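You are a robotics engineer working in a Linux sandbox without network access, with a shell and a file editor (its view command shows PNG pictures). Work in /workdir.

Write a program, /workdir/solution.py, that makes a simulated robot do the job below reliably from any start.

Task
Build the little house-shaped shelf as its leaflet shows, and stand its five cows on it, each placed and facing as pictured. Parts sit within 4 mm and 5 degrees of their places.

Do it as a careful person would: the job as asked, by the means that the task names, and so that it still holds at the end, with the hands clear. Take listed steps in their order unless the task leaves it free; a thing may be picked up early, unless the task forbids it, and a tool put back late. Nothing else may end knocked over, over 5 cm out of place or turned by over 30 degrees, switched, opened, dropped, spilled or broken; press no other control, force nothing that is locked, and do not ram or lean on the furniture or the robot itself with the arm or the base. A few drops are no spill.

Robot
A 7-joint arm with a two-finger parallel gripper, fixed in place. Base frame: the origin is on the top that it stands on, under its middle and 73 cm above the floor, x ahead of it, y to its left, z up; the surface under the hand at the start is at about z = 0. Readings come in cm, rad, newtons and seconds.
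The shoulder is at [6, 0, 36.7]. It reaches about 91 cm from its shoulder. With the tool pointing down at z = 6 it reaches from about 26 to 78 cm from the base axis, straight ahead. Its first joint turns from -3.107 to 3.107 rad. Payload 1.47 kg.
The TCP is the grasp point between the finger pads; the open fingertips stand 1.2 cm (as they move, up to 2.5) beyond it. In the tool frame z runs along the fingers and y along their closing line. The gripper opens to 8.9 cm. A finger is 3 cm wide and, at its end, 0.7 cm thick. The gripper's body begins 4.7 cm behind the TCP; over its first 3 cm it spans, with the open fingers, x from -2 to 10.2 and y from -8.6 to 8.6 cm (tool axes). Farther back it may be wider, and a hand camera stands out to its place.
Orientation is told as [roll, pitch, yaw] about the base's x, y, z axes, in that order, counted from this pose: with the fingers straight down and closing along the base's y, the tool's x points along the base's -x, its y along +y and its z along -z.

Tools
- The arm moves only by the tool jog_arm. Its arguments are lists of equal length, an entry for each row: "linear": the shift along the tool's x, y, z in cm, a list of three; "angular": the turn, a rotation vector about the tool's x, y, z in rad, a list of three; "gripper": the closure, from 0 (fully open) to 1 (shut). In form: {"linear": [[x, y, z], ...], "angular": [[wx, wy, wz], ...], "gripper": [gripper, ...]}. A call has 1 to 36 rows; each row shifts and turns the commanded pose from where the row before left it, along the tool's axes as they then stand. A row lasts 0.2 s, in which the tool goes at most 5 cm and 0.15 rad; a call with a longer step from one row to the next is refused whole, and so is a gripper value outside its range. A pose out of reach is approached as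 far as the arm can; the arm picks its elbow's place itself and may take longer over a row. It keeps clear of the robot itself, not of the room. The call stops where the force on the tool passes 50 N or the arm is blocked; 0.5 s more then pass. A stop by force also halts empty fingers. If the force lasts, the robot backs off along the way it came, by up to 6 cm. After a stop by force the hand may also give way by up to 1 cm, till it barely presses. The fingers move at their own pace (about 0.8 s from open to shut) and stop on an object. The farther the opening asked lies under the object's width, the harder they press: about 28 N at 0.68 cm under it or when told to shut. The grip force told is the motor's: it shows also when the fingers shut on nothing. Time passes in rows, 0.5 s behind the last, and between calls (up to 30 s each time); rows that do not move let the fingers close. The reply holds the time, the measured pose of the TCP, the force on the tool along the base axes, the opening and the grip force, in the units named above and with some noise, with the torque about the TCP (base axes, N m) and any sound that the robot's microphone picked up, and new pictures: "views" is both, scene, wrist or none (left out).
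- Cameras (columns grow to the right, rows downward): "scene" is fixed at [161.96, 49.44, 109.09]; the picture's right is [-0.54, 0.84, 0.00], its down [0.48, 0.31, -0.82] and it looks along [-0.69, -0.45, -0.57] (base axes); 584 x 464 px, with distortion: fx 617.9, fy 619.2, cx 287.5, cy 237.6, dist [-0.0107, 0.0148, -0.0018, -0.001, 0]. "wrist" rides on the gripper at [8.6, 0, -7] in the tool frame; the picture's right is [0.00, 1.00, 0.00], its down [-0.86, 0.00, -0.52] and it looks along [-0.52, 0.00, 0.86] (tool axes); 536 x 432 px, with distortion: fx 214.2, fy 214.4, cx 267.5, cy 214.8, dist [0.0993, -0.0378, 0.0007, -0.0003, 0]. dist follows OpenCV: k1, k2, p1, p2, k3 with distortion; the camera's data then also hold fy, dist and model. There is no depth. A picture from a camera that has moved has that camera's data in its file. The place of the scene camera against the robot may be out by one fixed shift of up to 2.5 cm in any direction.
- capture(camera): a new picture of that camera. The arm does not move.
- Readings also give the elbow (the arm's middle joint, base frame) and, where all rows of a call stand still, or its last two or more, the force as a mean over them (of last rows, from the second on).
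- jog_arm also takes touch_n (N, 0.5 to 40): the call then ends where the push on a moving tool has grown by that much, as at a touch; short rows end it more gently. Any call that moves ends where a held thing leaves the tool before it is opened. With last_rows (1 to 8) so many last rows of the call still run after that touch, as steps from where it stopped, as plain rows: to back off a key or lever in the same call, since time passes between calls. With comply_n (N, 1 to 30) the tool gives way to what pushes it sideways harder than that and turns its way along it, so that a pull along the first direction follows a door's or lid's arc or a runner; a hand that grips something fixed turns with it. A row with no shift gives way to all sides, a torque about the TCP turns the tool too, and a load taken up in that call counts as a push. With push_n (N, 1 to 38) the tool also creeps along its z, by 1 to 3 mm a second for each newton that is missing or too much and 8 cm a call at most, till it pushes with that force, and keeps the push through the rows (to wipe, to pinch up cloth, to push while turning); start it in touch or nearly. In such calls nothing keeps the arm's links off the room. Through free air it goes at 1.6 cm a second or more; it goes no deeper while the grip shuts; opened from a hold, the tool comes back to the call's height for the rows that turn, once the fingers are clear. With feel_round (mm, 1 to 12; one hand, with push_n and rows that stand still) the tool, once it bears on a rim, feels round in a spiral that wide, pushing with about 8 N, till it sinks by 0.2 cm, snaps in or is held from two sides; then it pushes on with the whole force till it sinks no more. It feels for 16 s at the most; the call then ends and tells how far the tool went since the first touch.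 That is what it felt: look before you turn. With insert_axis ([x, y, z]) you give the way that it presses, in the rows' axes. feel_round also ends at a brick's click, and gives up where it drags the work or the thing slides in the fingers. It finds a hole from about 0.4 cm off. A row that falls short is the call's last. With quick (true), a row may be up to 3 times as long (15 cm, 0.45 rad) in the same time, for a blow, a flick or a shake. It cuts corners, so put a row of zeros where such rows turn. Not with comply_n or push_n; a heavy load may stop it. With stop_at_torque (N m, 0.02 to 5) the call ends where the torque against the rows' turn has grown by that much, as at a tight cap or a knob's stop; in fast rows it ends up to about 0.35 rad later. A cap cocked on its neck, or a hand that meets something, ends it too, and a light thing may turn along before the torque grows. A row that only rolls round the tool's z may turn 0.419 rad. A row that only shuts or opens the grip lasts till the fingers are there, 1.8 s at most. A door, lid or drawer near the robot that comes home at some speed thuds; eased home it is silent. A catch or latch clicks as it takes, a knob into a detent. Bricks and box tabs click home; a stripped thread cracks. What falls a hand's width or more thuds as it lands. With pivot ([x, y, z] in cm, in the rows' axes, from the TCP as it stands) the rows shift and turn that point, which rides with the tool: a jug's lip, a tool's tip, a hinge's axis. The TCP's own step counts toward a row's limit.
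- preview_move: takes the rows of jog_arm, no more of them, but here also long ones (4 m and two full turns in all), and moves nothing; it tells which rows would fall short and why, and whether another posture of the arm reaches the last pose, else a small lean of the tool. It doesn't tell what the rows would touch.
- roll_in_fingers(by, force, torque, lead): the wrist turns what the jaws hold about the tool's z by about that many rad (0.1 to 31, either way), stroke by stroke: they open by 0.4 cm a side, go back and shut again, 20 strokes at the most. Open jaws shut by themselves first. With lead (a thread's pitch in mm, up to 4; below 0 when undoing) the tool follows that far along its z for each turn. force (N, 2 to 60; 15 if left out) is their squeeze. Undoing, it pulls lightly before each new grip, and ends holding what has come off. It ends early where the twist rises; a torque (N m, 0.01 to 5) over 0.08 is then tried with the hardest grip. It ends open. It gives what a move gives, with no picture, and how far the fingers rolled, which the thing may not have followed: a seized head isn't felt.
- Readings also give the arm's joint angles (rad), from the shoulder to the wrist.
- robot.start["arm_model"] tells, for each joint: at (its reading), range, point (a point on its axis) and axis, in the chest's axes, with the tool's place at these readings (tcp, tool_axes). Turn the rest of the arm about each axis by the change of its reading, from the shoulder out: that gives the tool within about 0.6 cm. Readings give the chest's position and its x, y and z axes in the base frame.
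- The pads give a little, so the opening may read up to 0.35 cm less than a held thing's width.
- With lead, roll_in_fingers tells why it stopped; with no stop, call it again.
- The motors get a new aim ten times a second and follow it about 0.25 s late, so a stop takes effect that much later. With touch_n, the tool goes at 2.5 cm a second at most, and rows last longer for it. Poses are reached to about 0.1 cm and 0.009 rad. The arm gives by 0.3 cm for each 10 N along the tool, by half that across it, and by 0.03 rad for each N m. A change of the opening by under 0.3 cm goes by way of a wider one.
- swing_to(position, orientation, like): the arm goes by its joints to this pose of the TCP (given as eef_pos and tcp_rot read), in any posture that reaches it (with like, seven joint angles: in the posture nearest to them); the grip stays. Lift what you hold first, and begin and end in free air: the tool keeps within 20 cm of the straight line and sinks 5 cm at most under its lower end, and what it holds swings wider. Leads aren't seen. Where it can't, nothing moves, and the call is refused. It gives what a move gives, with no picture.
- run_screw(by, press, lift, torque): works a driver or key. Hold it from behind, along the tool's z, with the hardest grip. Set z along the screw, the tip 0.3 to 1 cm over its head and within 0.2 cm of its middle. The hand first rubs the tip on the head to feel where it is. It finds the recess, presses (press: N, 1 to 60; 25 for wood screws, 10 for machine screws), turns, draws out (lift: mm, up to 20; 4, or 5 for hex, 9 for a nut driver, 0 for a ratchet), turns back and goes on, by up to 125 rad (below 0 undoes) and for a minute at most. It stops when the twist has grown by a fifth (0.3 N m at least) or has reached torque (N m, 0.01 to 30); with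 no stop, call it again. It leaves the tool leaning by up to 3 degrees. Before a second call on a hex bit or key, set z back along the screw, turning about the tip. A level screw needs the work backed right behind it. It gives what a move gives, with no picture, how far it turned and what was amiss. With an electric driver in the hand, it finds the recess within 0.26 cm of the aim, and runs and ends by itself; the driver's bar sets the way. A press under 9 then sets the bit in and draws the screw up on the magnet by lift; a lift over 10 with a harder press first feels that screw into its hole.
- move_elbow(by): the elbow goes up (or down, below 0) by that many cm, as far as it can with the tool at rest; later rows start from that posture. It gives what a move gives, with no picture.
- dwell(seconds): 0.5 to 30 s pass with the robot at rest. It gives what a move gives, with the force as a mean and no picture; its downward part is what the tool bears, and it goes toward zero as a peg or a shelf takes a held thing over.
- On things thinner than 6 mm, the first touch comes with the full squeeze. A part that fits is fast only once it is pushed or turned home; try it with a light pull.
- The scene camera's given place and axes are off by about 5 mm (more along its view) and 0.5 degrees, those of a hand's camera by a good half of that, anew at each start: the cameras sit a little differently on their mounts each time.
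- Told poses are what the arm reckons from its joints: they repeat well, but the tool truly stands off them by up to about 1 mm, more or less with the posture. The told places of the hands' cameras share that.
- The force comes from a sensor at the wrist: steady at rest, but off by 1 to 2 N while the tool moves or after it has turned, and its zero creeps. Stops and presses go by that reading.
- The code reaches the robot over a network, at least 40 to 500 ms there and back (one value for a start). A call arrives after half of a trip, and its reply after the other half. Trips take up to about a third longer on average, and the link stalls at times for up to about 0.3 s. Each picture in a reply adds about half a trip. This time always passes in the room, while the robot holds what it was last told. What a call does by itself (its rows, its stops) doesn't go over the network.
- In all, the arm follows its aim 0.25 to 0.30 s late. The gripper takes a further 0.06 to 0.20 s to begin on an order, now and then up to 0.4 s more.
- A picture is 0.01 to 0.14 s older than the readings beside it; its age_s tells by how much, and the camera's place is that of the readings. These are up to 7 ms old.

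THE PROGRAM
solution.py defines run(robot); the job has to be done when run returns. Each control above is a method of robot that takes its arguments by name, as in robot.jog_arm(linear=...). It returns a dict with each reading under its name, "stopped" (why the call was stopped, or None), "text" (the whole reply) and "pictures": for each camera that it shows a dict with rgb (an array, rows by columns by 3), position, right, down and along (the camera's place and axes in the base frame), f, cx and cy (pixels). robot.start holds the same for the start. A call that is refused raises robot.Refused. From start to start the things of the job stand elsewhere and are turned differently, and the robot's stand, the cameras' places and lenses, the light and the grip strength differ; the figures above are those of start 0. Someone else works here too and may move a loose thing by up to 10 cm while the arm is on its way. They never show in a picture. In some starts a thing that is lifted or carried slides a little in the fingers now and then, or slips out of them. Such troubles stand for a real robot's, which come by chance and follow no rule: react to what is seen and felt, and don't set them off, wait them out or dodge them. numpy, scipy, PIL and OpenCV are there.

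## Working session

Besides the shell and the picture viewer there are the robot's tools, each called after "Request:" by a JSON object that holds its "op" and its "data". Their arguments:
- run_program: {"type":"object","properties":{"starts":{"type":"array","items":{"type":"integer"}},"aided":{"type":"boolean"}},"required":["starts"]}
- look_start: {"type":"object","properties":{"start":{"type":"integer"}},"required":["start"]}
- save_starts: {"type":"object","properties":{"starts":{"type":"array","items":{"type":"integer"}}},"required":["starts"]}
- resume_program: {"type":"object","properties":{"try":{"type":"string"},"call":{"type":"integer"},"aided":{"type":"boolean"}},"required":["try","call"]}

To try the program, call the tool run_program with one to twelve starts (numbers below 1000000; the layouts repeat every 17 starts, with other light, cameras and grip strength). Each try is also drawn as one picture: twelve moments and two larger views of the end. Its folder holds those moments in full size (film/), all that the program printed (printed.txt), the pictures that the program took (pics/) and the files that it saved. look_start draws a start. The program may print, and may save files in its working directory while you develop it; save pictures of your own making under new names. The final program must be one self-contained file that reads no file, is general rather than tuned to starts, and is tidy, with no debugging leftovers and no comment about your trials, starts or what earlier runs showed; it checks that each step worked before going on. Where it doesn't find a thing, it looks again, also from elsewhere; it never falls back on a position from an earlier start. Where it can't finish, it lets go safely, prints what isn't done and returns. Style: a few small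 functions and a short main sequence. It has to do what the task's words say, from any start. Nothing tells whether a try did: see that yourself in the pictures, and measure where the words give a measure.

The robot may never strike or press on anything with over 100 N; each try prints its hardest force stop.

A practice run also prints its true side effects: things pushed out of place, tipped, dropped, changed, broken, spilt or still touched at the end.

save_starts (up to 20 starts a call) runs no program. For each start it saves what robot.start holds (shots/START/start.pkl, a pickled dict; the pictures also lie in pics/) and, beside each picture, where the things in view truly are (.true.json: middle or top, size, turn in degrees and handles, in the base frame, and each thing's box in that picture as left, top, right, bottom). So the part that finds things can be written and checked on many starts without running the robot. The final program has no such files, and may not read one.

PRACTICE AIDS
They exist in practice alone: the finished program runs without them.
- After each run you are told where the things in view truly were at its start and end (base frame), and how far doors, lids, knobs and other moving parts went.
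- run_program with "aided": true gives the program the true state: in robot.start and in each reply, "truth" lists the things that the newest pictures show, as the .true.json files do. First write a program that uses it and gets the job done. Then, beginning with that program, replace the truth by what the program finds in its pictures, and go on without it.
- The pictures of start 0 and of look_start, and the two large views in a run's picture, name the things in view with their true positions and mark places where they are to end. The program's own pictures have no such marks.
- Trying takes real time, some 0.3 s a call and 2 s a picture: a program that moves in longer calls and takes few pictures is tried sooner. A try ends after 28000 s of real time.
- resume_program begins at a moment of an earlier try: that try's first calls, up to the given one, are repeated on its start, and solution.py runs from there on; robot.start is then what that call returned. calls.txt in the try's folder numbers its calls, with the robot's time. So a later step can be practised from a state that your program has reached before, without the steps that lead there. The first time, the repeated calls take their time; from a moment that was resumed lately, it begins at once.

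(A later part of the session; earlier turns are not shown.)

View /workdir/v/a.png

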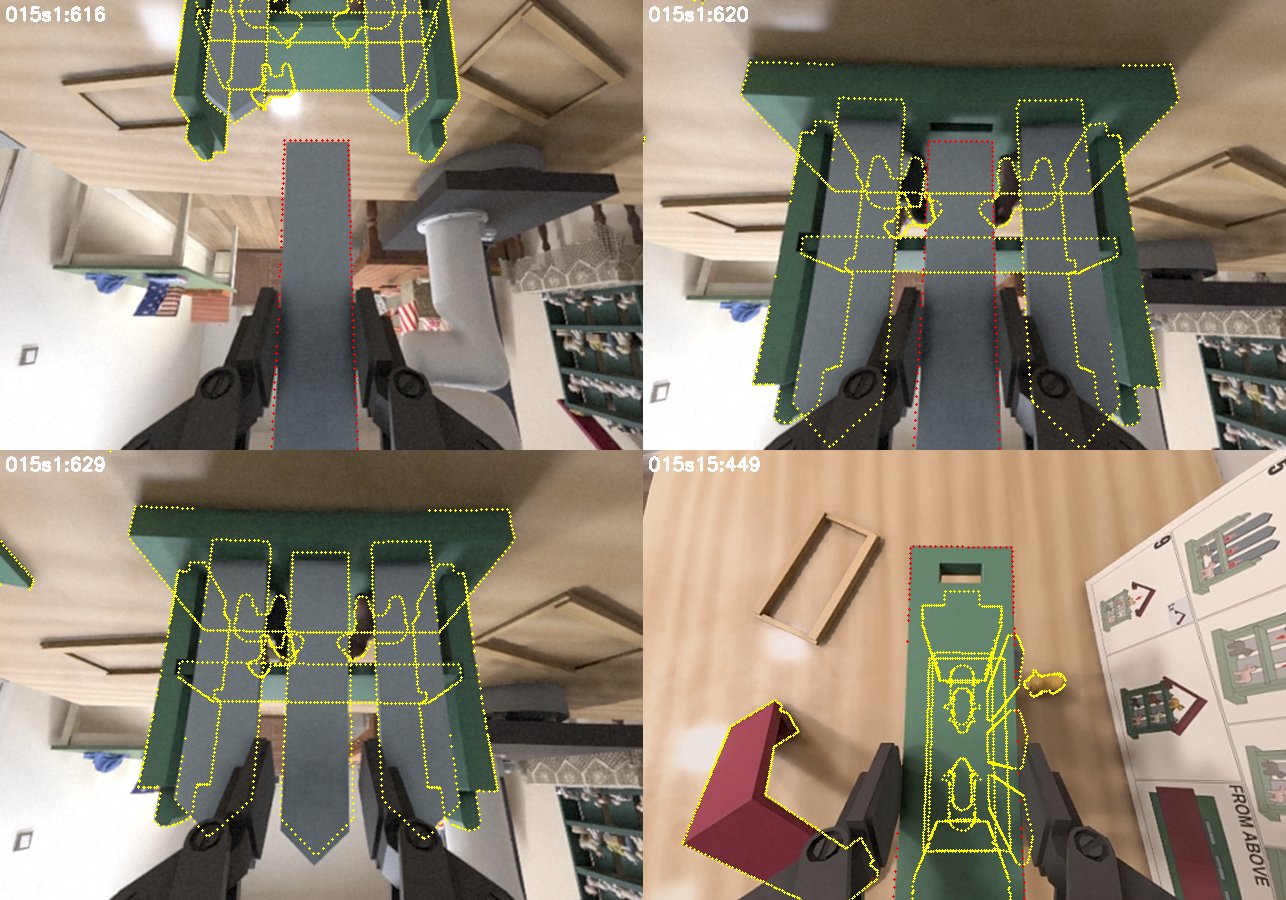

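```bash
cd /workdir; wc -l src/*.py; cat src/a_geom.py
```

```text
  282 src/a_geom.py
  105 src/b_arm.py
  236 src/c_vis.py
  277 src/d_bench.py
  144 src/d_plan.py
  245 src/e_skill.py
 1289 total
"""Builds the house-shaped cow shelf in the order of its leaflet.

Parts are found by fitting their shapes to the hand camera's pictures. Lengths are in cm and
poses are 4 x 4 matrices. In the plinth's frame x is to the right, y to the back and z up.
"""
from collections import namedtuple
from contextlib import suppress
from functools import cache, cached_property
from itertools import compress, islice, product

import cv2
import numpy as np
from numpy.linalg import inv, norm
from scipy.ndimage import gaussian_filter, map_coordinates, maximum_filter1d
from scipy.optimize import least_squares
from scipy.spatial import ConvexHull, cKDTree
from scipy.spatial.transform import Rotation


class Setback(Exception):
    """A step did not go as planned."""


class Mishap(Setback):
    """A part slipped or was moved; the same plan may work the next time."""


# ---------------------------------------------------------------- geometry

def pose(x=0, y=0, z=0, yaw=0, pitch=0, roll=0):
    return screw([x, y, z, *Rotation.from_euler("ZYX", [yaw, pitch, roll], degrees=True).as_rotvec()])


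def screw(six):
    """The pose made of a shift and a rotation vector."""
    result = np.eye(4)
    result[:3, 3], result[:3, :3] = six[:3], Rotation.from_rotvec(six[3:6]).as_matrix()
    return result


def offset(a, b):
    """The shift and the rotation vector that lead from pose a to pose b, in a's axes."""
    step = inv(a) @ b
    return step[..., :3, 3], Rotation.from_matrix(step[..., :3, :3]).as_rotvec()


def near(a, b, cm, degrees):
    shift, turn = offset(a, b)
    return norm(shift) < cm and norm(turn) < np.radians(degrees)


def up(height, place):
    return pose(z=height) @ place


def apply(poses, points):
    return np.asarray(points) @ poses[..., :3, :3].swapaxes(-1, -2) + poses[..., None, :3, 3]


def box(xs, ys, zs):
    return list(product(xs, ys, zs))


def both(value):
    return -value, value


def prism(half_width, *profile):
    return [(x, y, z) for x, z in profile for y in both(half_width)]


def capsule(*spheres):
    rays = np.array([ray for ray in product(range(-2, 3), repeat=3) if 2 in np.abs(ray)])
    return np.vstack([middle + radius * rays / norm(rays, axis=1)[:, None] for *middle, radius in spheres])


def mirrored(solids, signs):
    return solids + [np.multiply(solid, signs) for solid in solids]


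def skin(solids, spacing):
    """Points all over the surface of some convex solids."""
    points = []
    for hull in map(ConvexHull, solids):
        for corners in hull.points[hull.simplices]:
            n = int(norm(np.ptp(corners, axis=0)) / spacing) + 1
            i, j = np.triu_indices(n + 1)
            points.append(np.c_[i, j - i, n - j] @ corners / n)
    points = np.vstack([*solids, *points])
    return points[np.unique(np.round(points / spacing), axis=0, return_index=True)[1]]


# ---------------------------------------------------------------- the hand and the kit

DOWN = pose(pitch=180)
OVER = pose(roll=180)
ROBOT_STAND = [box(both(14), (-10.5, 24), (9, 10)), box((-13, -8), (17.5, 22.5), (99, 100))]


def fingertip(opening):
    """How far the fingers reach beyond the TCP."""
    return np.sqrt(5.7 ** 2 - (opening / 2 - 0.83) ** 2) - 3.2


def hand_solids(opening):
    y, z = opening / 2, fingertip(opening)
    finger = [box(both(1.55), (y, y + 0.7), (z - 4.2, z - 0.2)) + box(both(1.35), (y, y + 0.7), [z]),
              box(both(0.8), (y, y + 1.5), (z - 4.7, z - 1.05)),
              box(both(1.45), (y + 0.65, y + 1.6), (z - 5.3, z - 4.2)) + box(both(1.9), (0.8, 1.8), [-7.9]),
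              box(both(1), [y + 1.8], [z - 4.6]) + box(both(1), (1, 5.3), [-10])
              + box(both(1), [5.55 + 0.76 * y], (-3.55 - 0.76 * y, -4.5 - 0.76 * y))]
    body = [box(both(2.2), both(3.8), [-4.7]) + box(both(3.75), both(4), [-15.5]),
            box(both(4), both(4), (-29, -15.5)), box((-5.6, -3), both(2), (-12.4, -8.65))]
    camera = [prism(1.25, (8, -8.2), (10.2, -7), (11.3, -8.9), (9.2, -10.2)),
              prism(0.5, (3.3, -12.6), (8.4, -9.1), (9, -9.9), (3.9, -13.4))]
    return mirrored(finger, (1, -1, 1)) + body + camera


@cache
def hand_skin(opening):
    return skin(hand_solids(opening), 0.5)


@cache
def hand_faces(opening):
    return [ConvexHull(solid).equations for solid in hand_solids(opening)]


def room(tool, opening, points):
    """How far the hand stays from some points."""
    points = apply(inv(tool), points).T
    return min((faces[:, :3] @ points + faces[:, 3:]).max(axis=0).min() for faces in hand_faces(opening))


class Grasp:
    """The tool's pose in a part's frame, the part's width between the pads, and how doubtful the hold is."""

    def __init__(self, tool, width, doubt):
        self.tool, self.width, self.doubt = tool, width, doubt


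def grasps(width, spots, leans, rolls=(0,), frame=np.eye(4), turns=(0, 180), doubt=0):
    """Ways to pinch a part along the frame's y, the best first.

    The pads' lowest corner lies at a spot (x, z). The hand leans toward +x and rolls toward -y.
    At turn 0 the camera is on the side of -x.
    """
    return [Grasp(frame @ pose(roll=roll) @ pose(x, 0, z, pitch=lean) @ pose(-1.55 * np.sign(lean), 0, fingertip(width), turn) @ DOWN,
                  width, doubt + abs(roll) / 50) for turn, (x, z), lean, roll in product(turns, spots, leans, rolls)]


def board_grasps(xs, end, width, thickness, faces=(np.eye(4),)):
    """Ways to shift a board, however it lies: across a face at these xs, from an end, or by a long edge."""
    spots, result = [(x, 0.1 - thickness / 2) for x in xs], []
    for face in faces:
        result += grasps(width, spots, (0, 30, -30, 55, -55), frame=face)
        result += grasps(width, [(x, thickness / 2 - 0.35) for x in xs], (0, 15, -15), frame=face, doubt=0.5)
        for roll in (10, 20, 32):
            result += grasps(width, [(x, 0.25 - thickness / 2 - width * roll / 120) for x in xs], (0, 25, -25), both(roll), face)
    for sign in (1, -1):
        result += grasps(width, [(0.9, -1.6), (-0.9, -1.6)], (15, -15), frame=pose(sign * end, pitch=sign * 90), doubt=0.3)
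        result += grasps(thickness, [(x, -1.4) for x in xs], (0, 30, -30), frame=pose(0, sign * width / 2, roll=-sign * 90))
    return result


class Kind:
    """A sort of part: its shape, how it may rest, the grasps to mount it and those to shift it."""

    def __init__(self, name, colours, solids, rests, firm=(), rough=(), cuts=()):
        self.name, self.colours, self.solids, self.rests = name, colours, solids, rests
        self.is_cow = name.endswith("cow")
        self.firm, self.rough, self.cuts = firm, rough, cuts

    @cached_property
    def skin(self):
        return skin(self.solids, 0.25)

    @cached_property
    def probes(self):
        return np.random.default_rng(0).choice(self.skin, 120, replace=False)

    @cached_property
    def faces(self):
        return [ConvexHull(solid).equations for solid in self.solids]

    @cached_property
    def grasps(self):
        """The firm grasps, and the rough ones in which nothing but the pads meets the part."""
        return self.firm + [grasp for grasp in self.rough if room(grasp.tool, grasp.width + 1, self.skin[::2]) > 0.1
                            and room(grasp.tool, grasp.width - 0.8, self.skin[::2]) < -0.1]


def cow(colour, **patches):
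    head = 1.39, 0, 1.39, 0.89
    legs = [capsule((hoof, 0.56, -1.95, 0.47), (hip, 0.43, -0.57, 0.6)) for hoof, hip in ((-1.64, -1.75), (0.89, 0.58))]
    solids = [capsule((-1.52, 0, -0.08, 1.03), (0.48, 0, -0.06, 0.96)), capsule((0.5, 0, 0.1, 0.7), head),
              capsule(head, (2.15, 0, 1.03, 0.54)), capsule(*[(1.4, y, 1.82, 0.15) for y in both(1.23)])]
    nose_to_rump = [Grasp(pose(0.1, 0, 0.47, pitch=-13) @ pose(yaw=90 + skew, pitch=angle)
                          @ pose(side * (1.55 - depth), 0, fingertip(5.3) - depth, turn) @ DOWN, 5.3, 0.6 + abs(skew) / 50)
                    for skew, depth, angles in ((0, 0.72, range(-180, 180, 5)), (23, 0.95, both(55)), (-23, 0.95, both(55)))
                    for angle, side, turn in product(angles, (1, -1), (0, 180))]
    return Kind(colour + " cow", {"pink": 0.15, **patches, colour: 1}, solids + mirrored(legs, (1, -1, 1)),
                [pose(z=2.39)] + [pose(z=z, pitch=pitch, roll=sign * roll) for z, pitch, roll in ((1.2, -3, 86), (1.5, -17, 128)) for sign in (1, -1)],
                grasps(2, [(-0.6, -2)], [0]) + grasps(2, [(-0.45, -2)], [18]) + grasps(2, [(-0.65, -1.4), (-0.6, -1.25)], [27]) + grasps(2, [(-0.8, -1.2)], [32]),
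                grasps(2, [(-1.8, -1.9)], (-20, -40))
                + [grasp for spot, leans in (((-0.6, -1.3), (0, 24)), ((-1.9, -1.3), (-10, -25, -40)))
                   for grasp in grasps(2, [spot], leans, (12, -12, 20, -20), doubt=0.2)] + nose_to_rump
                + [grasp for roll in both(90) for grasp in grasps(3.4, [(-1.4, -1)], (0, 30, -30), frame=pose(z=-0.72, roll=roll), doubt=0.5)])


PLINTH = Kind("plinth", {"green": 1}, [box(both(11), both(4.7), (0, 2.2))], [pose()],
              cuts=[box((x - 0.54, x + 0.54), (-2.54, 1.54), [2.2]) for x in both(8.8)]
              + [box((x - 1.84, x + 1.84), (2.61, 3.29), [2.2]) for x in (-5.2, 0, 5.2)])
SIDE = Kind("side board", {"green": 1},
            [box((-7.2, 6.6), both(2.8), (-0.7, 0.1)), box((-7.2, -0.85), both(2.8), both(0.7)),
             box((0.23, 6.6), both(2.8), both(0.7)),
             box((-8.68, -7.2), both(2), both(0.5)) + box([-8.8], both(1.88), both(0.38)),
             box((6.6, 8.5), both(1.1), both(0.5)) + box([8.8], both(0.8), both(0.2))],
            [pose(z=z, roll=roll) for roll in (0, 180) for z in (0.7, 1.7)],
            [grasp for frame in (pose(), OVER)
             for grasp in grasps(5.6, [(2, -0.62), (5.3, -0.62)], (45, 55, 35, 25), frame=frame, turns=[0])],
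            board_grasps((-3, 2.5, -6, 5.5), 6.6, 5.6, 1.4, (pose(), OVER))
            + grasps(4, [(-9, -0.4)], [0], (0, 20, -20), doubt=0.3) + grasps(2.2, [(8.4, -0.45)], [0], (0, 28, -28), doubt=0.3),
            cuts=[box((-0.85, 0.23), both(2.8), [0.7])])
SLAT = Kind("slat", {"slat": 1, "black": 0.1, "white": 0.1}, [box((-8.8, 7.2), both(1.8), both(0.3)) + box([8.8], [0], both(0.3))],
            [pose(z=0.3), pose(z=1.3)],
            grasps(3.6, [(1.8, -0.7), (5.7, -0.7)], (45, 35, 55, 66), turns=[0])
            + grasps(3.6, [(1.8, -0.33), (5.7, -0.33)], (45, 35, 55), turns=[0], doubt=0.6),
            board_grasps((-0.5, 4, -4.5, -8), 8.5, 3.6, 0.6))
SHELF = Kind("shelf board", {"green": 1},
             [box(both(8.65), both(2.55), both(0.5)) + box(both(8.4), both(2.82), both(0.35))], [pose(z=0.5)],
             grasps(5.6, [(0, -0.4), (3.8, -0.4), (-3.8, -0.4)], (0, 12, -12, 25, -25)),
             board_grasps((0, 4, -4, 7, -7), 8.6, 5.6, 1))
TOP = Kind("top board", {"green": 1}, [box(both(10.4), both(2.8), both(0.5))], [pose(z=0.5)],
           grasps(5.6, [(2.6, -0.45), (-2.6, -0.45)], (42, -42)) + grasps(5.6, [(9, -0.4), (-9, -0.4)], [0]),
           board_grasps((0, 4, -4, 8, -8), 10.4, 5.6, 1),
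           cuts=[box((x - 0.57, x + 0.57), both(1.16), [0.5]) for x in both(8.8)])
ROOF = Kind("roof", {"roof": 1},
            mirrored([prism(2.8, (0, 11.2), (0, 10), (11.5, 0.25), (12.1, 0.95)), box((7.5, 10.4), both(2.8), (0, 1.2))], (-1, 1, 1)),
            [pose(), pose(0, 5.6, 2.8, roll=90), pose(-4, 0, 8.55, pitch=139.7)],
            grasps(5.6, [(0, 8.2)], (0, 20, -20, 40, -40)),
            grasps(5.6, [(6, 3.5), (-6, 3.5)], (0, 30, -30))
            + [grasp for x, slope in ((4.5, -139.7), (-4.5, -40.3))
               for grasp in grasps(0.92, [(0, -0.2)], (45, 55, 35), frame=pose(x, 0, 6.8, pitch=slope, roll=-90))]
            + [grasp for pitch in (60, -60, 100, -100) for grasp in grasps(5.6, [(0, -2.6)], (0, 20, -20), frame=pose(z=10.6, pitch=pitch), doubt=0.3)])
BLACK, PINK, BROWN, WHITE, YELLOW = cow("black"), cow("pink"), cow("brown", white=0.15), cow("white", black=0.15), cow("yellow")
LEAFLET = Kind("leaflet", {"white": 1, "slat": 0.5}, [prism(21, (-9.65, 0), (3.85, 26.5), (4, 26.4), (-9.4, 0))], [pose()])
WALL = [box((12, 16), both(60), (59, 60))]

Fit = namedtuple("Fit", "lead_in axes depth stride room")
Step = namedtuple("Step", "kind homes fit")


def step(kind, fit, x, y, z, yaws, pitch=0):
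    """A part's place on the plinth, in each of the turns that look alike.

    Where the hand has too little room, a cow may be let go tilted on two hooves, and rights itself.
    """
    tilts = [pose(0, -0.56 * np.sign(roll), -1.92, roll=roll) @ pose(0, 0.56 * np.sign(roll), 1.92)
             for roll in (0, 11, -11, 13, -13) if kind.is_cow or not roll]
    return Step(kind, [pose(x, y, z, yaw, pitch) @ tilt for yaw, tilt in product(yaws, tilts)], fit)


# How a part goes in: from the lead-in point, against the z of the axes, and so deep. The stride is
# how far apart two tries at the opening are, and room is what the hand needs around it.
MORTISE = Fit((0, 0, 4.5), pose(), 1.6, 0.1, 0.25)
SLOT = Fit((0, 1, 3), pose(), 1.6, 0.04, 0.1)
GROOVES = Fit((0, 0, 8), pose(roll=90), 5.6, 0.1, 1)
TENONS = Fit((0, 0, 3.5), pose(), 2.2, 0.15, 0.1)
TENON_ENDS = Fit((0, 0, 2.5), pose(), 1.2, 0.15, 0.25)
STANDING = Fit((0, 0, 1.5), pose(), 0, 0, 0.3)

STEPS = [step(SIDE, MORTISE, -8.8, -0.5, 9.4, [180], -90), step(SIDE, MORTISE, 8.8, -0.5, 9.4, [0], -90),
         step(BLACK, STANDING, -4, -0.5, 4.59, [0]), step(PINK, STANDING, 4, -0.5, 4.59, [180]),
         step(SHELF, GROOVES, 0, -0.5, 9.1, [0, 180]),
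         *[step(SLAT, SLOT, x, 2.95, 9.4, [90, -90], -90) for x in (-5.2, 5.2, 0)],
         step(BROWN, STANDING, -4, -0.5, 11.95, [0]), step(WHITE, STANDING, 4, -0.5, 11.95, [180]),
         step(TOP, TENONS, 0, -0.5, 16.5, [0, 180]),
         step(YELLOW, STANDING, 0, -0.5, 19.39, [0]),
         step(ROOF, TENON_ENDS, 0, -0.5, 17, [0, 180])]
```

```bash
cd /workdir; cat src/b_arm.py src/c_vis.py
```

```text
# ---------------------------------------------------------------- the arm

class Arm:
    """The robot's kinematics and its plain moves."""

    def __init__(self, robot):
        self.robot, self.reply, self.closure, self.held_width = robot, robot.start, 0.0, None
        self.model = {key: np.array(robot.start["arm_model"][key], float) for key in ("at", "range", "axis", "point")}
        self.model["axis"] /= norm(self.model["axis"], axis=1)[:, None]
        self.model["point"] += robot.start["chest position"]
        self.first = self.aim = self.tool

    @property
    def tool(self):
        return pose(*self.reply["eef_pos"], *np.degrees(self.reply["tcp_rot"])[::-1]) @ DOWN

    @property
    def joints(self):
        return np.array(self.reply["joint angles"])

    @property
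    def opening(self):
        return round(self.reply["width"], 1)

    def forward(self, postures):
        """The tool's poses, and the joints' axes and places, for some postures."""
        moved, axes, points = np.tile(np.eye(4), (len(postures), 1, 1)), [], []
        for axis, point, angles in zip(self.model["axis"], self.model["point"], (postures - self.model["at"]).T):
            axes.append(moved[:, :3, :3] @ axis)
            points.append(apply(moved, [point])[:, 0])
            moved[:, :3, :3] = moved[:, :3, :3] @ Rotation.from_rotvec(np.outer(angles, axis)).as_matrix()
            moved[:, :3, 3] = points[-1] - moved[:, :3, :3] @ point
        return moved @ self.first, np.stack(axes, 1), np.stack(points, 1)

    def solve(self, goals, seed=None):
        """Postures for some poses of the tool, near the seed or elbow-up, and which of them get there with ease."""
        goals = np.array(goals)
        low, high = self.model["range"].T + [[0.15], [-0.15]]
        low[1:4], high[2] = (-0.9, -0.9, 0.55), 0.9
        postures, keenness = np.tile([0, 0.3, 0, 1.6, 0, 1.2, 0], (len(goals), 1)), np.array([1, 1, 0.4, 1, 0.7, 1, 1])
        wrist = apply(goals, [(0, 0, -24)])[:, 0] - self.model["point"][0]
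        postures[:, 0] = np.arctan2(wrist[:, 1], wrist[:, 0])
        if seed is not None:
            postures[:] = seed
        for turn in range(48 if seed is None else 24):
            tools, axes, points = self.forward(postures)
            miss = np.c_[(goals - tools)[:, :3, 3] / 30, Rotation.from_matrix((goals @ inv(tools))[:, :3, :3]).as_rotvec()]
            if seed is None and turn in (0, 1, 2, 18):
                postures[:, 6] = (postures[:, 6] + (miss[:, 3:] * axes[:, 6]).sum(axis=1) + np.pi) % (2 * np.pi) - np.pi
                continue
            ease = np.where((postures == low) | (postures == high), 0.05, keenness)
            slopes = np.dstack([np.cross(axes, tools[:, None, :3, 3] - points) / 30, axes]) * ease[..., None]
            change = (slopes @ np.linalg.solve(slopes.swapaxes(1, 2) @ slopes + 0.002 * np.eye(6), miss[..., None]))[..., 0] * ease
            postures += change / np.maximum(1, abs(change).max(axis=1) / 0.3)[:, None]
            bounded = 6 if seed is None and turn < 18 else 7
            postures[:, :bounded] = np.clip(postures, low, high)[:, :bounded]
        return postures, abs(miss).max(axis=1) < 0.003

    def note(self, reply, aim):
        self.reply = reply
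        self.aim = self.tool if reply["stopped"] else aim
        if self.held_width and ("left the tool" in (reply["stopped"] or "") or abs(self.opening - self.held_width) > 0.5):
            self.held_width = None
            raise Mishap("the part slipped out of the fingers")

    def rows(self, poses, **options):
        """Goes through the poses, one a row. Returns why it stopped early, or None."""
        for first in range(0, len(poses), 36):
            batch = np.array([self.aim, *poses[first:first + 36]])
            shifts, turns = offset(batch[:-1], batch[1:])
            self.note(self.robot.jog_arm(linear=shifts.tolist(), angular=turns.tolist(),
                                         gripper=[self.closure] * len(shifts), **options), batch[-1])
            if self.reply["stopped"]:
                break
        return self.reply["stopped"]

    def swing(self, start, end):
        """Goes by the joints from one posture to another, in stages that keep it on that path."""
        stages = np.linspace(start, end, int(abs(end - start).max() / 1.2) + 2)
        for before, posture in zip(stages, stages[1:]):
            path = self.forward(np.linspace(before, posture, 30))[0]
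            angles = Rotation.from_matrix((path[-1] @ inv(DOWN))[:3, :3]).as_euler("xyz")
            try:
                self.note(self.robot.swing_to(position=path[-1, :3, 3].tolist(), orientation=angles.tolist(), like=posture.tolist()), path[-1])
            except self.robot.Refused:
                self.rows(path)
            if self.reply["stopped"]:
                raise Setback(self.reply["stopped"])

    def go(self, goal, pace=1.5, **options):
        """Goes straight to the goal through what should be free air."""
        if not near(self.aim, goal, 0.01, 0.05) and self.line(goal, pace, **options):
            raise Setback(self.reply["stopped"])

    def line(self, goal, pace=1.5, **options):
        """Goes straight to the goal at pace cm a row. Returns why it stopped early, or None."""
        six = np.r_[offset(self.aim, goal)]
        n = int(max(norm(six[:3]) / pace, norm(six[3:]) / 0.05)) + 1
        return self.rows([self.aim @ screw(six * (i + 1) / n) for i in range(n)], **options)

    def open(self, width):
        self.closure, self.held_width = float(np.clip(1 - width / 8.88, 0, 1)), None
        self.rows([self.aim] * 4)


# ---------------------------------------------------------------- seeing

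# Log red/green, log green/blue and log brightness, each less that of the table's wood.
PALETTE = [("wood", 0, 0, 0), ("wood", 0.06, 0.09, -0.6), ("green", -0.55, -0.07, -0.2), ("green", -0.42, -0.03, -1.2),
           ("slat", -0.29, -0.35, 0), ("roof", 0.65, -0.48, -1.2), ("black", -0.08, -0.15, -1),
           ("white", -0.15, -0.23, 0.3), ("pink", 0.11, -0.23, 0), ("brown", 0.23, 0.03, -0.55),
           ("yellow", 0.06, 0.42, 0), ("blue", -0.45, -1, -1)]
COLOUR_SCALE = np.array([[8, 12, 0], [21, -14, 0], [0, 0, 2.5]])
FAR = 200


def sample(image, pixels):
    """The image's values at fractional pixels; 0 outside."""
    at = np.float32(pixels).reshape(-1, pixels.shape[-2], 2)
    return cv2.remap(image, at, None, cv2.INTER_LINEAR).reshape(pixels.shape[:-1] + image.shape[2:])


class View:
    """A picture whose pixels are labelled by colour. The array mount corrects the camera's told place."""

    def __init__(self, picture, mount):
        self.picture, self.mount, self.told = picture, mount, np.eye(4)
        self.told[:3] = np.transpose([picture[key] for key in ("right", "down", "along", "position")])
        self.rgb = cv2.GaussianBlur(np.float32(picture["rgb"]), (0, 0), 0.7)
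        tone = np.log(self.rgb + 4) @ np.float32([[1, 0, 0], [-1, 1, 1], [0, -1, 0]])
        woody = ((tone > (0.1, 0.15, 3.8)) & (tone < (0.55, 0.7, 6))).all(axis=2)
        wood = np.median(tone[woody], axis=0) if woody.any() else np.array([0.22, 0.3, 4.9])
        green = (abs(tone - wood - (-0.55, -0.07, -0.2)) < (0.15, 0.15, 0.5)).all(axis=2)
        if green.sum() > 500:
            wood[:2] = 0.4 * wood[:2] + 0.6 * (np.median(tone[green], axis=0)[:2] + (0.57, 0.07))
        self.label = cKDTree([COLOUR_SCALE @ entry[1:] for entry in PALETTE]).query((tone - wood) @ COLOUR_SCALE.T)[1]
        self.robot = np.zeros(self.label.shape, bool)

    def local(self, points):
        return apply(inv(self.told @ screw(self.mount)), points)

    def project(self, points):
        x, y, z = np.moveaxis(self.local(points), -1, 0)
        z = np.maximum(z, np.hypot(x, y) / 1.7)
        x, y, (k1, k2, p1, p2, _) = x / z, y / z, self.picture["dist"]
        r = x * x + y * y
        gain = 1 + k1 * r + k2 * r * r + 2 * p1 * y + 2 * p2 * x
        return np.stack([(x * gain + p2 * r) * self.picture["f"] + self.picture["cx"],
                         (y * gain + p1 * r) * self.picture["fy"] + self.picture["cy"]], axis=-1)

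    def coloured(self, colours):
        return np.float32([colours.get(entry[0], 0) for entry in PALETTE])[self.label]

    def silhouette(self, solids, place, rim=0):
        mask = np.zeros(self.label.shape, np.uint8)
        for solid in solids:
            corners = apply(place, solid)
            if len(corners) < 20:
                corners = np.linspace(corners[:, None], corners, 5).reshape(-1, 3)
            corners = corners[self.local(corners)[:, 2] > 0.5]
            if len(corners):
                cv2.fillConvexPoly(mask, cv2.convexHull(np.int32(self.project(corners) * 16)), 1, shift=4)
        return cv2.dilate(mask, None, iterations=rim) > 0

    @cached_property
    def rays(self):
        lens = np.array([[self.picture["f"], 0, self.picture["cx"]], [0, self.picture["fy"], self.picture["cy"]], [0, 0, 1]])
        pixels = np.float32(np.dstack(np.indices(self.label.shape)[::-1]))
        rays = cv2.undistortPoints(pixels.reshape(-1, 1, 2), lens, np.array(self.picture["dist"], float))
        return np.dstack([rays.reshape(pixels.shape), np.ones(self.label.shape)])

    def depths(self, kind, place):
        """How far ahead a part is at each pixel."""
        depths = np.full(self.label.shape, FAR, np.float32)
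        for solid, faces in zip(kind.solids, kind.faces):
            mask, faces = self.silhouette([solid], place, 1), faces @ inv(place) @ self.told @ screw(self.mount)
            depths[mask] = np.minimum(depths[mask], (faces[:, 3] / np.maximum(-self.rays[mask] @ faces[:, :3].T, 0.01)).max(axis=1))
        return depths

    def tally(self, kind, points, limit):
        """For each point: how much it shows of a part's colour, and whether it is in sight."""
        pixels = self.project(points)
        seen = sample(limit, pixels) > np.maximum(self.local(points)[..., 2] - 0.3, 1)
        return np.array([sample(self.coloured(kind.colours), pixels) * seen, seen])

    def outline(self, solids, place):
        """Points on the outline of some solids, in their frame, and the outward normals in the picture."""
        points, ahead = [], []
        for solid in solids:
            rays = self.local(apply(place, solid))
            ring = np.array(solid)[cv2.convexHull(np.float32(rays[:, :2] / np.maximum(rays[:, 2:], 0.1)), returnPoints=False)[:, 0]]
            ring = np.vstack([ring, ring[:1]])
            way = np.r_[0, np.cumsum(norm(np.diff(ring, axis=0), axis=1))]
            for into, lead in ((points, 0), (ahead, 0.01)):
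                into.extend(np.transpose([np.interp(np.arange(0.15, way[-1] - 0.02, 0.3) + lead, way, axis) for axis in ring.T]))
        pixels = self.project(apply(place, points))
        normals = (self.project(apply(place, ahead)) - pixels)[:, ::-1] * (1, -1)
        normals /= norm(normals, axis=1)[:, None] + 1e-9
        outer = sample(np.float32(self.silhouette(solids, place)), pixels + 2 * normals) < 0.3
        return np.array(points)[outer], normals[outer]

    def edges(self, kind, place, limit, span):
        """Points of a part's outline and cuts that are in plain view, with the edges found within span pixels of them."""
        rings = [self.outline(solids, place) for solids in [kind.solids] + [[cut] for cut in kind.cuts]
                 if solids is kind.solids or (inv(place) @ self.told)[2, 3] > 4]
        points, normals = map(np.vstack, zip(*rings))
        on_cut = np.arange(len(points)) >= len(rings[0][0])
        across = self.project(apply(place, points))[:, None] + np.arange(-span - 2, span + 2.1, 0.25)[:, None] * normals[:, None]
        clear = sample(limit, across) > np.maximum(self.local(apply(place, points))[:, 2:] - 0.6, 1)
        seen = clear[:, 4 * span:-4 * span].all(axis=1)
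        own, rgb = sample(np.float32(self.coloured(kind.colours) > 0), across) * clear, sample(self.rgb, across)
        rise, inner, outer, close = rgb[:, 4:] - rgb[:, :-4], own[:, :-16], own[:, 16:], span < 4
        slope = np.where(on_cut[:, None], rise[..., 1], norm(rise, axis=2))
        slope, crest = slope[:, 6:-6], (slope == maximum_filter1d(slope, 7))[:, 6:-6]
        appeal = slope * crest * np.where(on_cut[:, None], outer * close, np.maximum(inner - outer > 0.4, 0.4 * inner * close))
        peak = appeal.argmax(axis=1)[:, None]
        weight = np.maximum(slope - 0.7 * np.take_along_axis(slope, peak, 1), 1e-9) * (abs(np.arange(slope.shape[1]) - peak) < 5)
        found = (weight[..., None] * across[:, 8:-8]).sum(axis=1) / weight.sum(axis=1)[:, None]
        found[appeal.max(axis=1) < 2] = np.nan
        return Edges(points[seen], normals[seen], found[seen], on_cut[seen], seen.mean())


Edges = namedtuple("Edges", "points normals found on_cut in_view")
Match = namedtuple("Match", "place quality in_view cuts")
RESTING, SEATED, FREE = (3, 3, 0.03, 0.001, 0.001, 0.5), (0.3, 0.3, 0.1, 0.02, 0.02, 0.1), (1, 1, 1, 0.3, 0.3, 0.3)


def refine(kind, guess, sights, play=RESTING, axes=None, spans=(6, 4, 2, 2), calibrate=False):
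    """Fits a part's edges to some sights: pairs of a view and how far it sees at each pixel.

    play is how far the part may plausibly be off along and about the given axes.
    """
    axes, mount = pose(*guess[:3, 3]) if axes is None else axes, sights[0][0].mount
    scale = np.r_[play, [0.3] * 3, [0.01] * 3][:12 if calibrate else 6]
    state = np.r_[np.zeros(6), mount][:len(scale)] / scale

    def misses(state):
        if calibrate:
            mount[:] = (state * scale)[6:]
        place = axes @ screw(state * scale) @ inv(axes) @ guess
        return place, np.concatenate([((view.project(apply(place, some.points)) - some.found) * some.normals).sum(axis=1)
                                      for (view, _), some in zip(sights, edges)])

    def residuals(state):
        place, miss = misses(state)
        miss = np.nan_to_num(miss) / (0.25 * span)
        return np.r_[np.sign(miss) * np.sqrt(np.log1p(miss ** 2)) * 0.4, state]

    place = guess
    for span in spans:
        edges = [view.edges(kind, place, limit, span) for view, limit in sights]
        state = least_squares(residuals, state, method="lm", xtol=1e-4, ftol=1e-4).x
        place, miss = misses(state)
    met, on_cut = abs(miss) < 1.3, np.concatenate([some.on_cut for some in edges])
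    coloured, seen = sum(view.tally(kind, apply(place, kind.probes), limit).sum(axis=1) for view, limit in sights)
    quality = agreement(np.vstack([some.normals for some in edges])[~on_cut], met[~on_cut])
    return Match(place, quality * min(1, 2 * coloured / (seen + 1)), max(some.in_view for some in edges),
                 (met[on_cut] - 0.25).sum() / (on_cut.sum() + 5))


def agreement(normals, met):
    """The share of the outline that met an edge, with most weight on the direction in which it is least."""
    share, slack = met.sum() / (len(met) + 3), 6 * np.eye(2)
    return np.linalg.eigvals(inv(normals.T @ normals + slack) @ (normals[met].T @ normals[met] + share * slack)).real.min()


def colour_share(kind, points, sights):
    """For each point, the share of the sights in which it has the part's colour."""
    coloured, seen = sum(view.tally(kind, points, limit) for view, limit in sights)
    return (coloured + 0.06) / (seen + 0.3)


def resting_guesses(kind, rest, sights, middle, radius):
    """The poses on the table around a point that best explain where the part's colour is in the pictures."""
    body = apply(rest, kind.skin)
    cell = max(0.5, abs(body).max() / 22)
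    size = int(radius / cell) + 30
    ground = np.moveaxis(np.mgrid[-size:size, -size:size] * cell, 0, -1) + middle[:2]
    cells = np.array([np.dstack([ground, np.full(ground.shape[:2], z)]) for z in np.arange(0, body[:, 2].max() + cell, cell)])
    share = colour_share(kind, cells, sights)
    i, j = np.nonzero((share.max(axis=0) > 0.5) & (norm(ground - middle[:2], axis=2) < radius))
    probes = np.random.default_rng(0).uniform(-28, 28, (20000, 2))
    gap, nearest = cKDTree(body[:, :2] / cell).query(probes, distance_upper_bound=3)

    def mean_share(chosen, yaw):
        x, y, z = np.int32(np.round(apply(pose(yaw=yaw), np.c_[probes[chosen], body[nearest[chosen], 2] / cell][:100]))).T
        return share[z, i[:, None] + x, j[:, None] + y].mean(axis=1)

    yaws, spots = np.arange(0, 360, 5), ground[i, j]
    score = np.array([mean_share(gap < 0.3, yaw) * (1 - mean_share(abs(gap - 2) < 0.8, yaw)) ** 2 for yaw in yaws])
    for _ in range(6 if len(spots) else 0):
        turn, spot = np.unravel_index(score.argmax(), score.shape)
        yield pose(*spots[spot], 0, yaws[turn]) @ rest
        score[np.ix_(np.cos(np.radians(yaws - yaws[turn])) > 0.6, norm(spots - spots[spot], axis=1) < 6 * cell)] = 0


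def free_guesses(kind, sights, middle, radius):
    """Poses at any height and tilt in which the part fills the space that has its colour, found by random climbing."""
    random, cell, size = np.random.default_rng(0), 0.4, norm(kind.probes, axis=1).mean()
    corner, n = np.r_[middle[:2] - radius - 2 * size, -2 * cell], int((2 * radius + 4 * size) / cell)
    share = colour_share(kind, np.moveaxis(np.mgrid[:n, :n, :72], 0, -1) * cell + corner, sights) ** 3
    share[..., :2] = 0
    fields = [gaussian_filter(share, blur) - 0.7 * gaussian_filter(share, 6) for blur in (2, 0.7)]
    odds = np.maximum(fields[0], 1e-3).ravel() ** 3
    shifts = np.transpose(np.unravel_index(random.choice(odds.size, 400, p=odds / odds.sum()), share.shape)) * cell
    turns, body = Rotation.random(400, random).as_matrix(), kind.probes - kind.probes.mean(axis=0)
    for field, strides in zip(fields, (np.linspace(0.4 * size, 0.4, 50), np.linspace(0.5, 0.1, 70))):
        scores = np.full(400, -1.0)
        for stride in strides:
            new_shifts = shifts + random.normal(0, stride / 2, (400, 3))
            new_turns = turns @ Rotation.from_rotvec(random.normal(0, stride / 2, (400, 3)) / (body.var(axis=0).sum() - body.var(axis=0)) ** 0.5).as_matrix()
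            new_scores = map_coordinates(field, (new_turns @ body.T + new_shifts[..., None]).swapaxes(0, 1) / cell, order=1).mean(axis=1)
            better = new_scores > scores
            shifts[better], turns[better], scores[better] = new_shifts[better], new_turns[better], new_scores[better]
    for _ in range(10):
        i = scores.argmax()
        yield screw([*shifts[i] + corner, *Rotation.from_matrix(turns[i]).as_rotvec()]) @ pose(*-kind.probes.mean(axis=0))
        scores[(norm(shifts - shifts[i], axis=1) < 2) & (norm(turns - turns[i], axis=(1, 2)) < 0.8)] = -1


def merit(match):
    return match.quality * min(1, 1.5 * match.in_view) + 0.4 * match.cuts


def best(matches):
    return max(matches, default=Match(None, 0, 0, 0), key=merit)


def track(kind, place, sights, play, axes, leaps, spans):
    """Fits a part where it was, unless it fits clearly better after one of the leaps, which are given in the axes."""
    match = refine(kind, place, sights, play, axes, spans)
    other = best(refine(kind, axes @ leap @ inv(axes) @ place, sights, play, axes) for leap in leaps if match.quality < 0.85)
    return other if other.quality > match.quality + 0.12 else match


def search(kind, sights, middle, radius, fallen=False):
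    """Matches for a part that rests on the table within radius of a point."""
    return [refine(kind, guess, sights) for rest in kind.rests[:1 if kind.is_cow and not fallen else None]
            for guess in resting_guesses(kind, rest, sights, middle, radius)]
```

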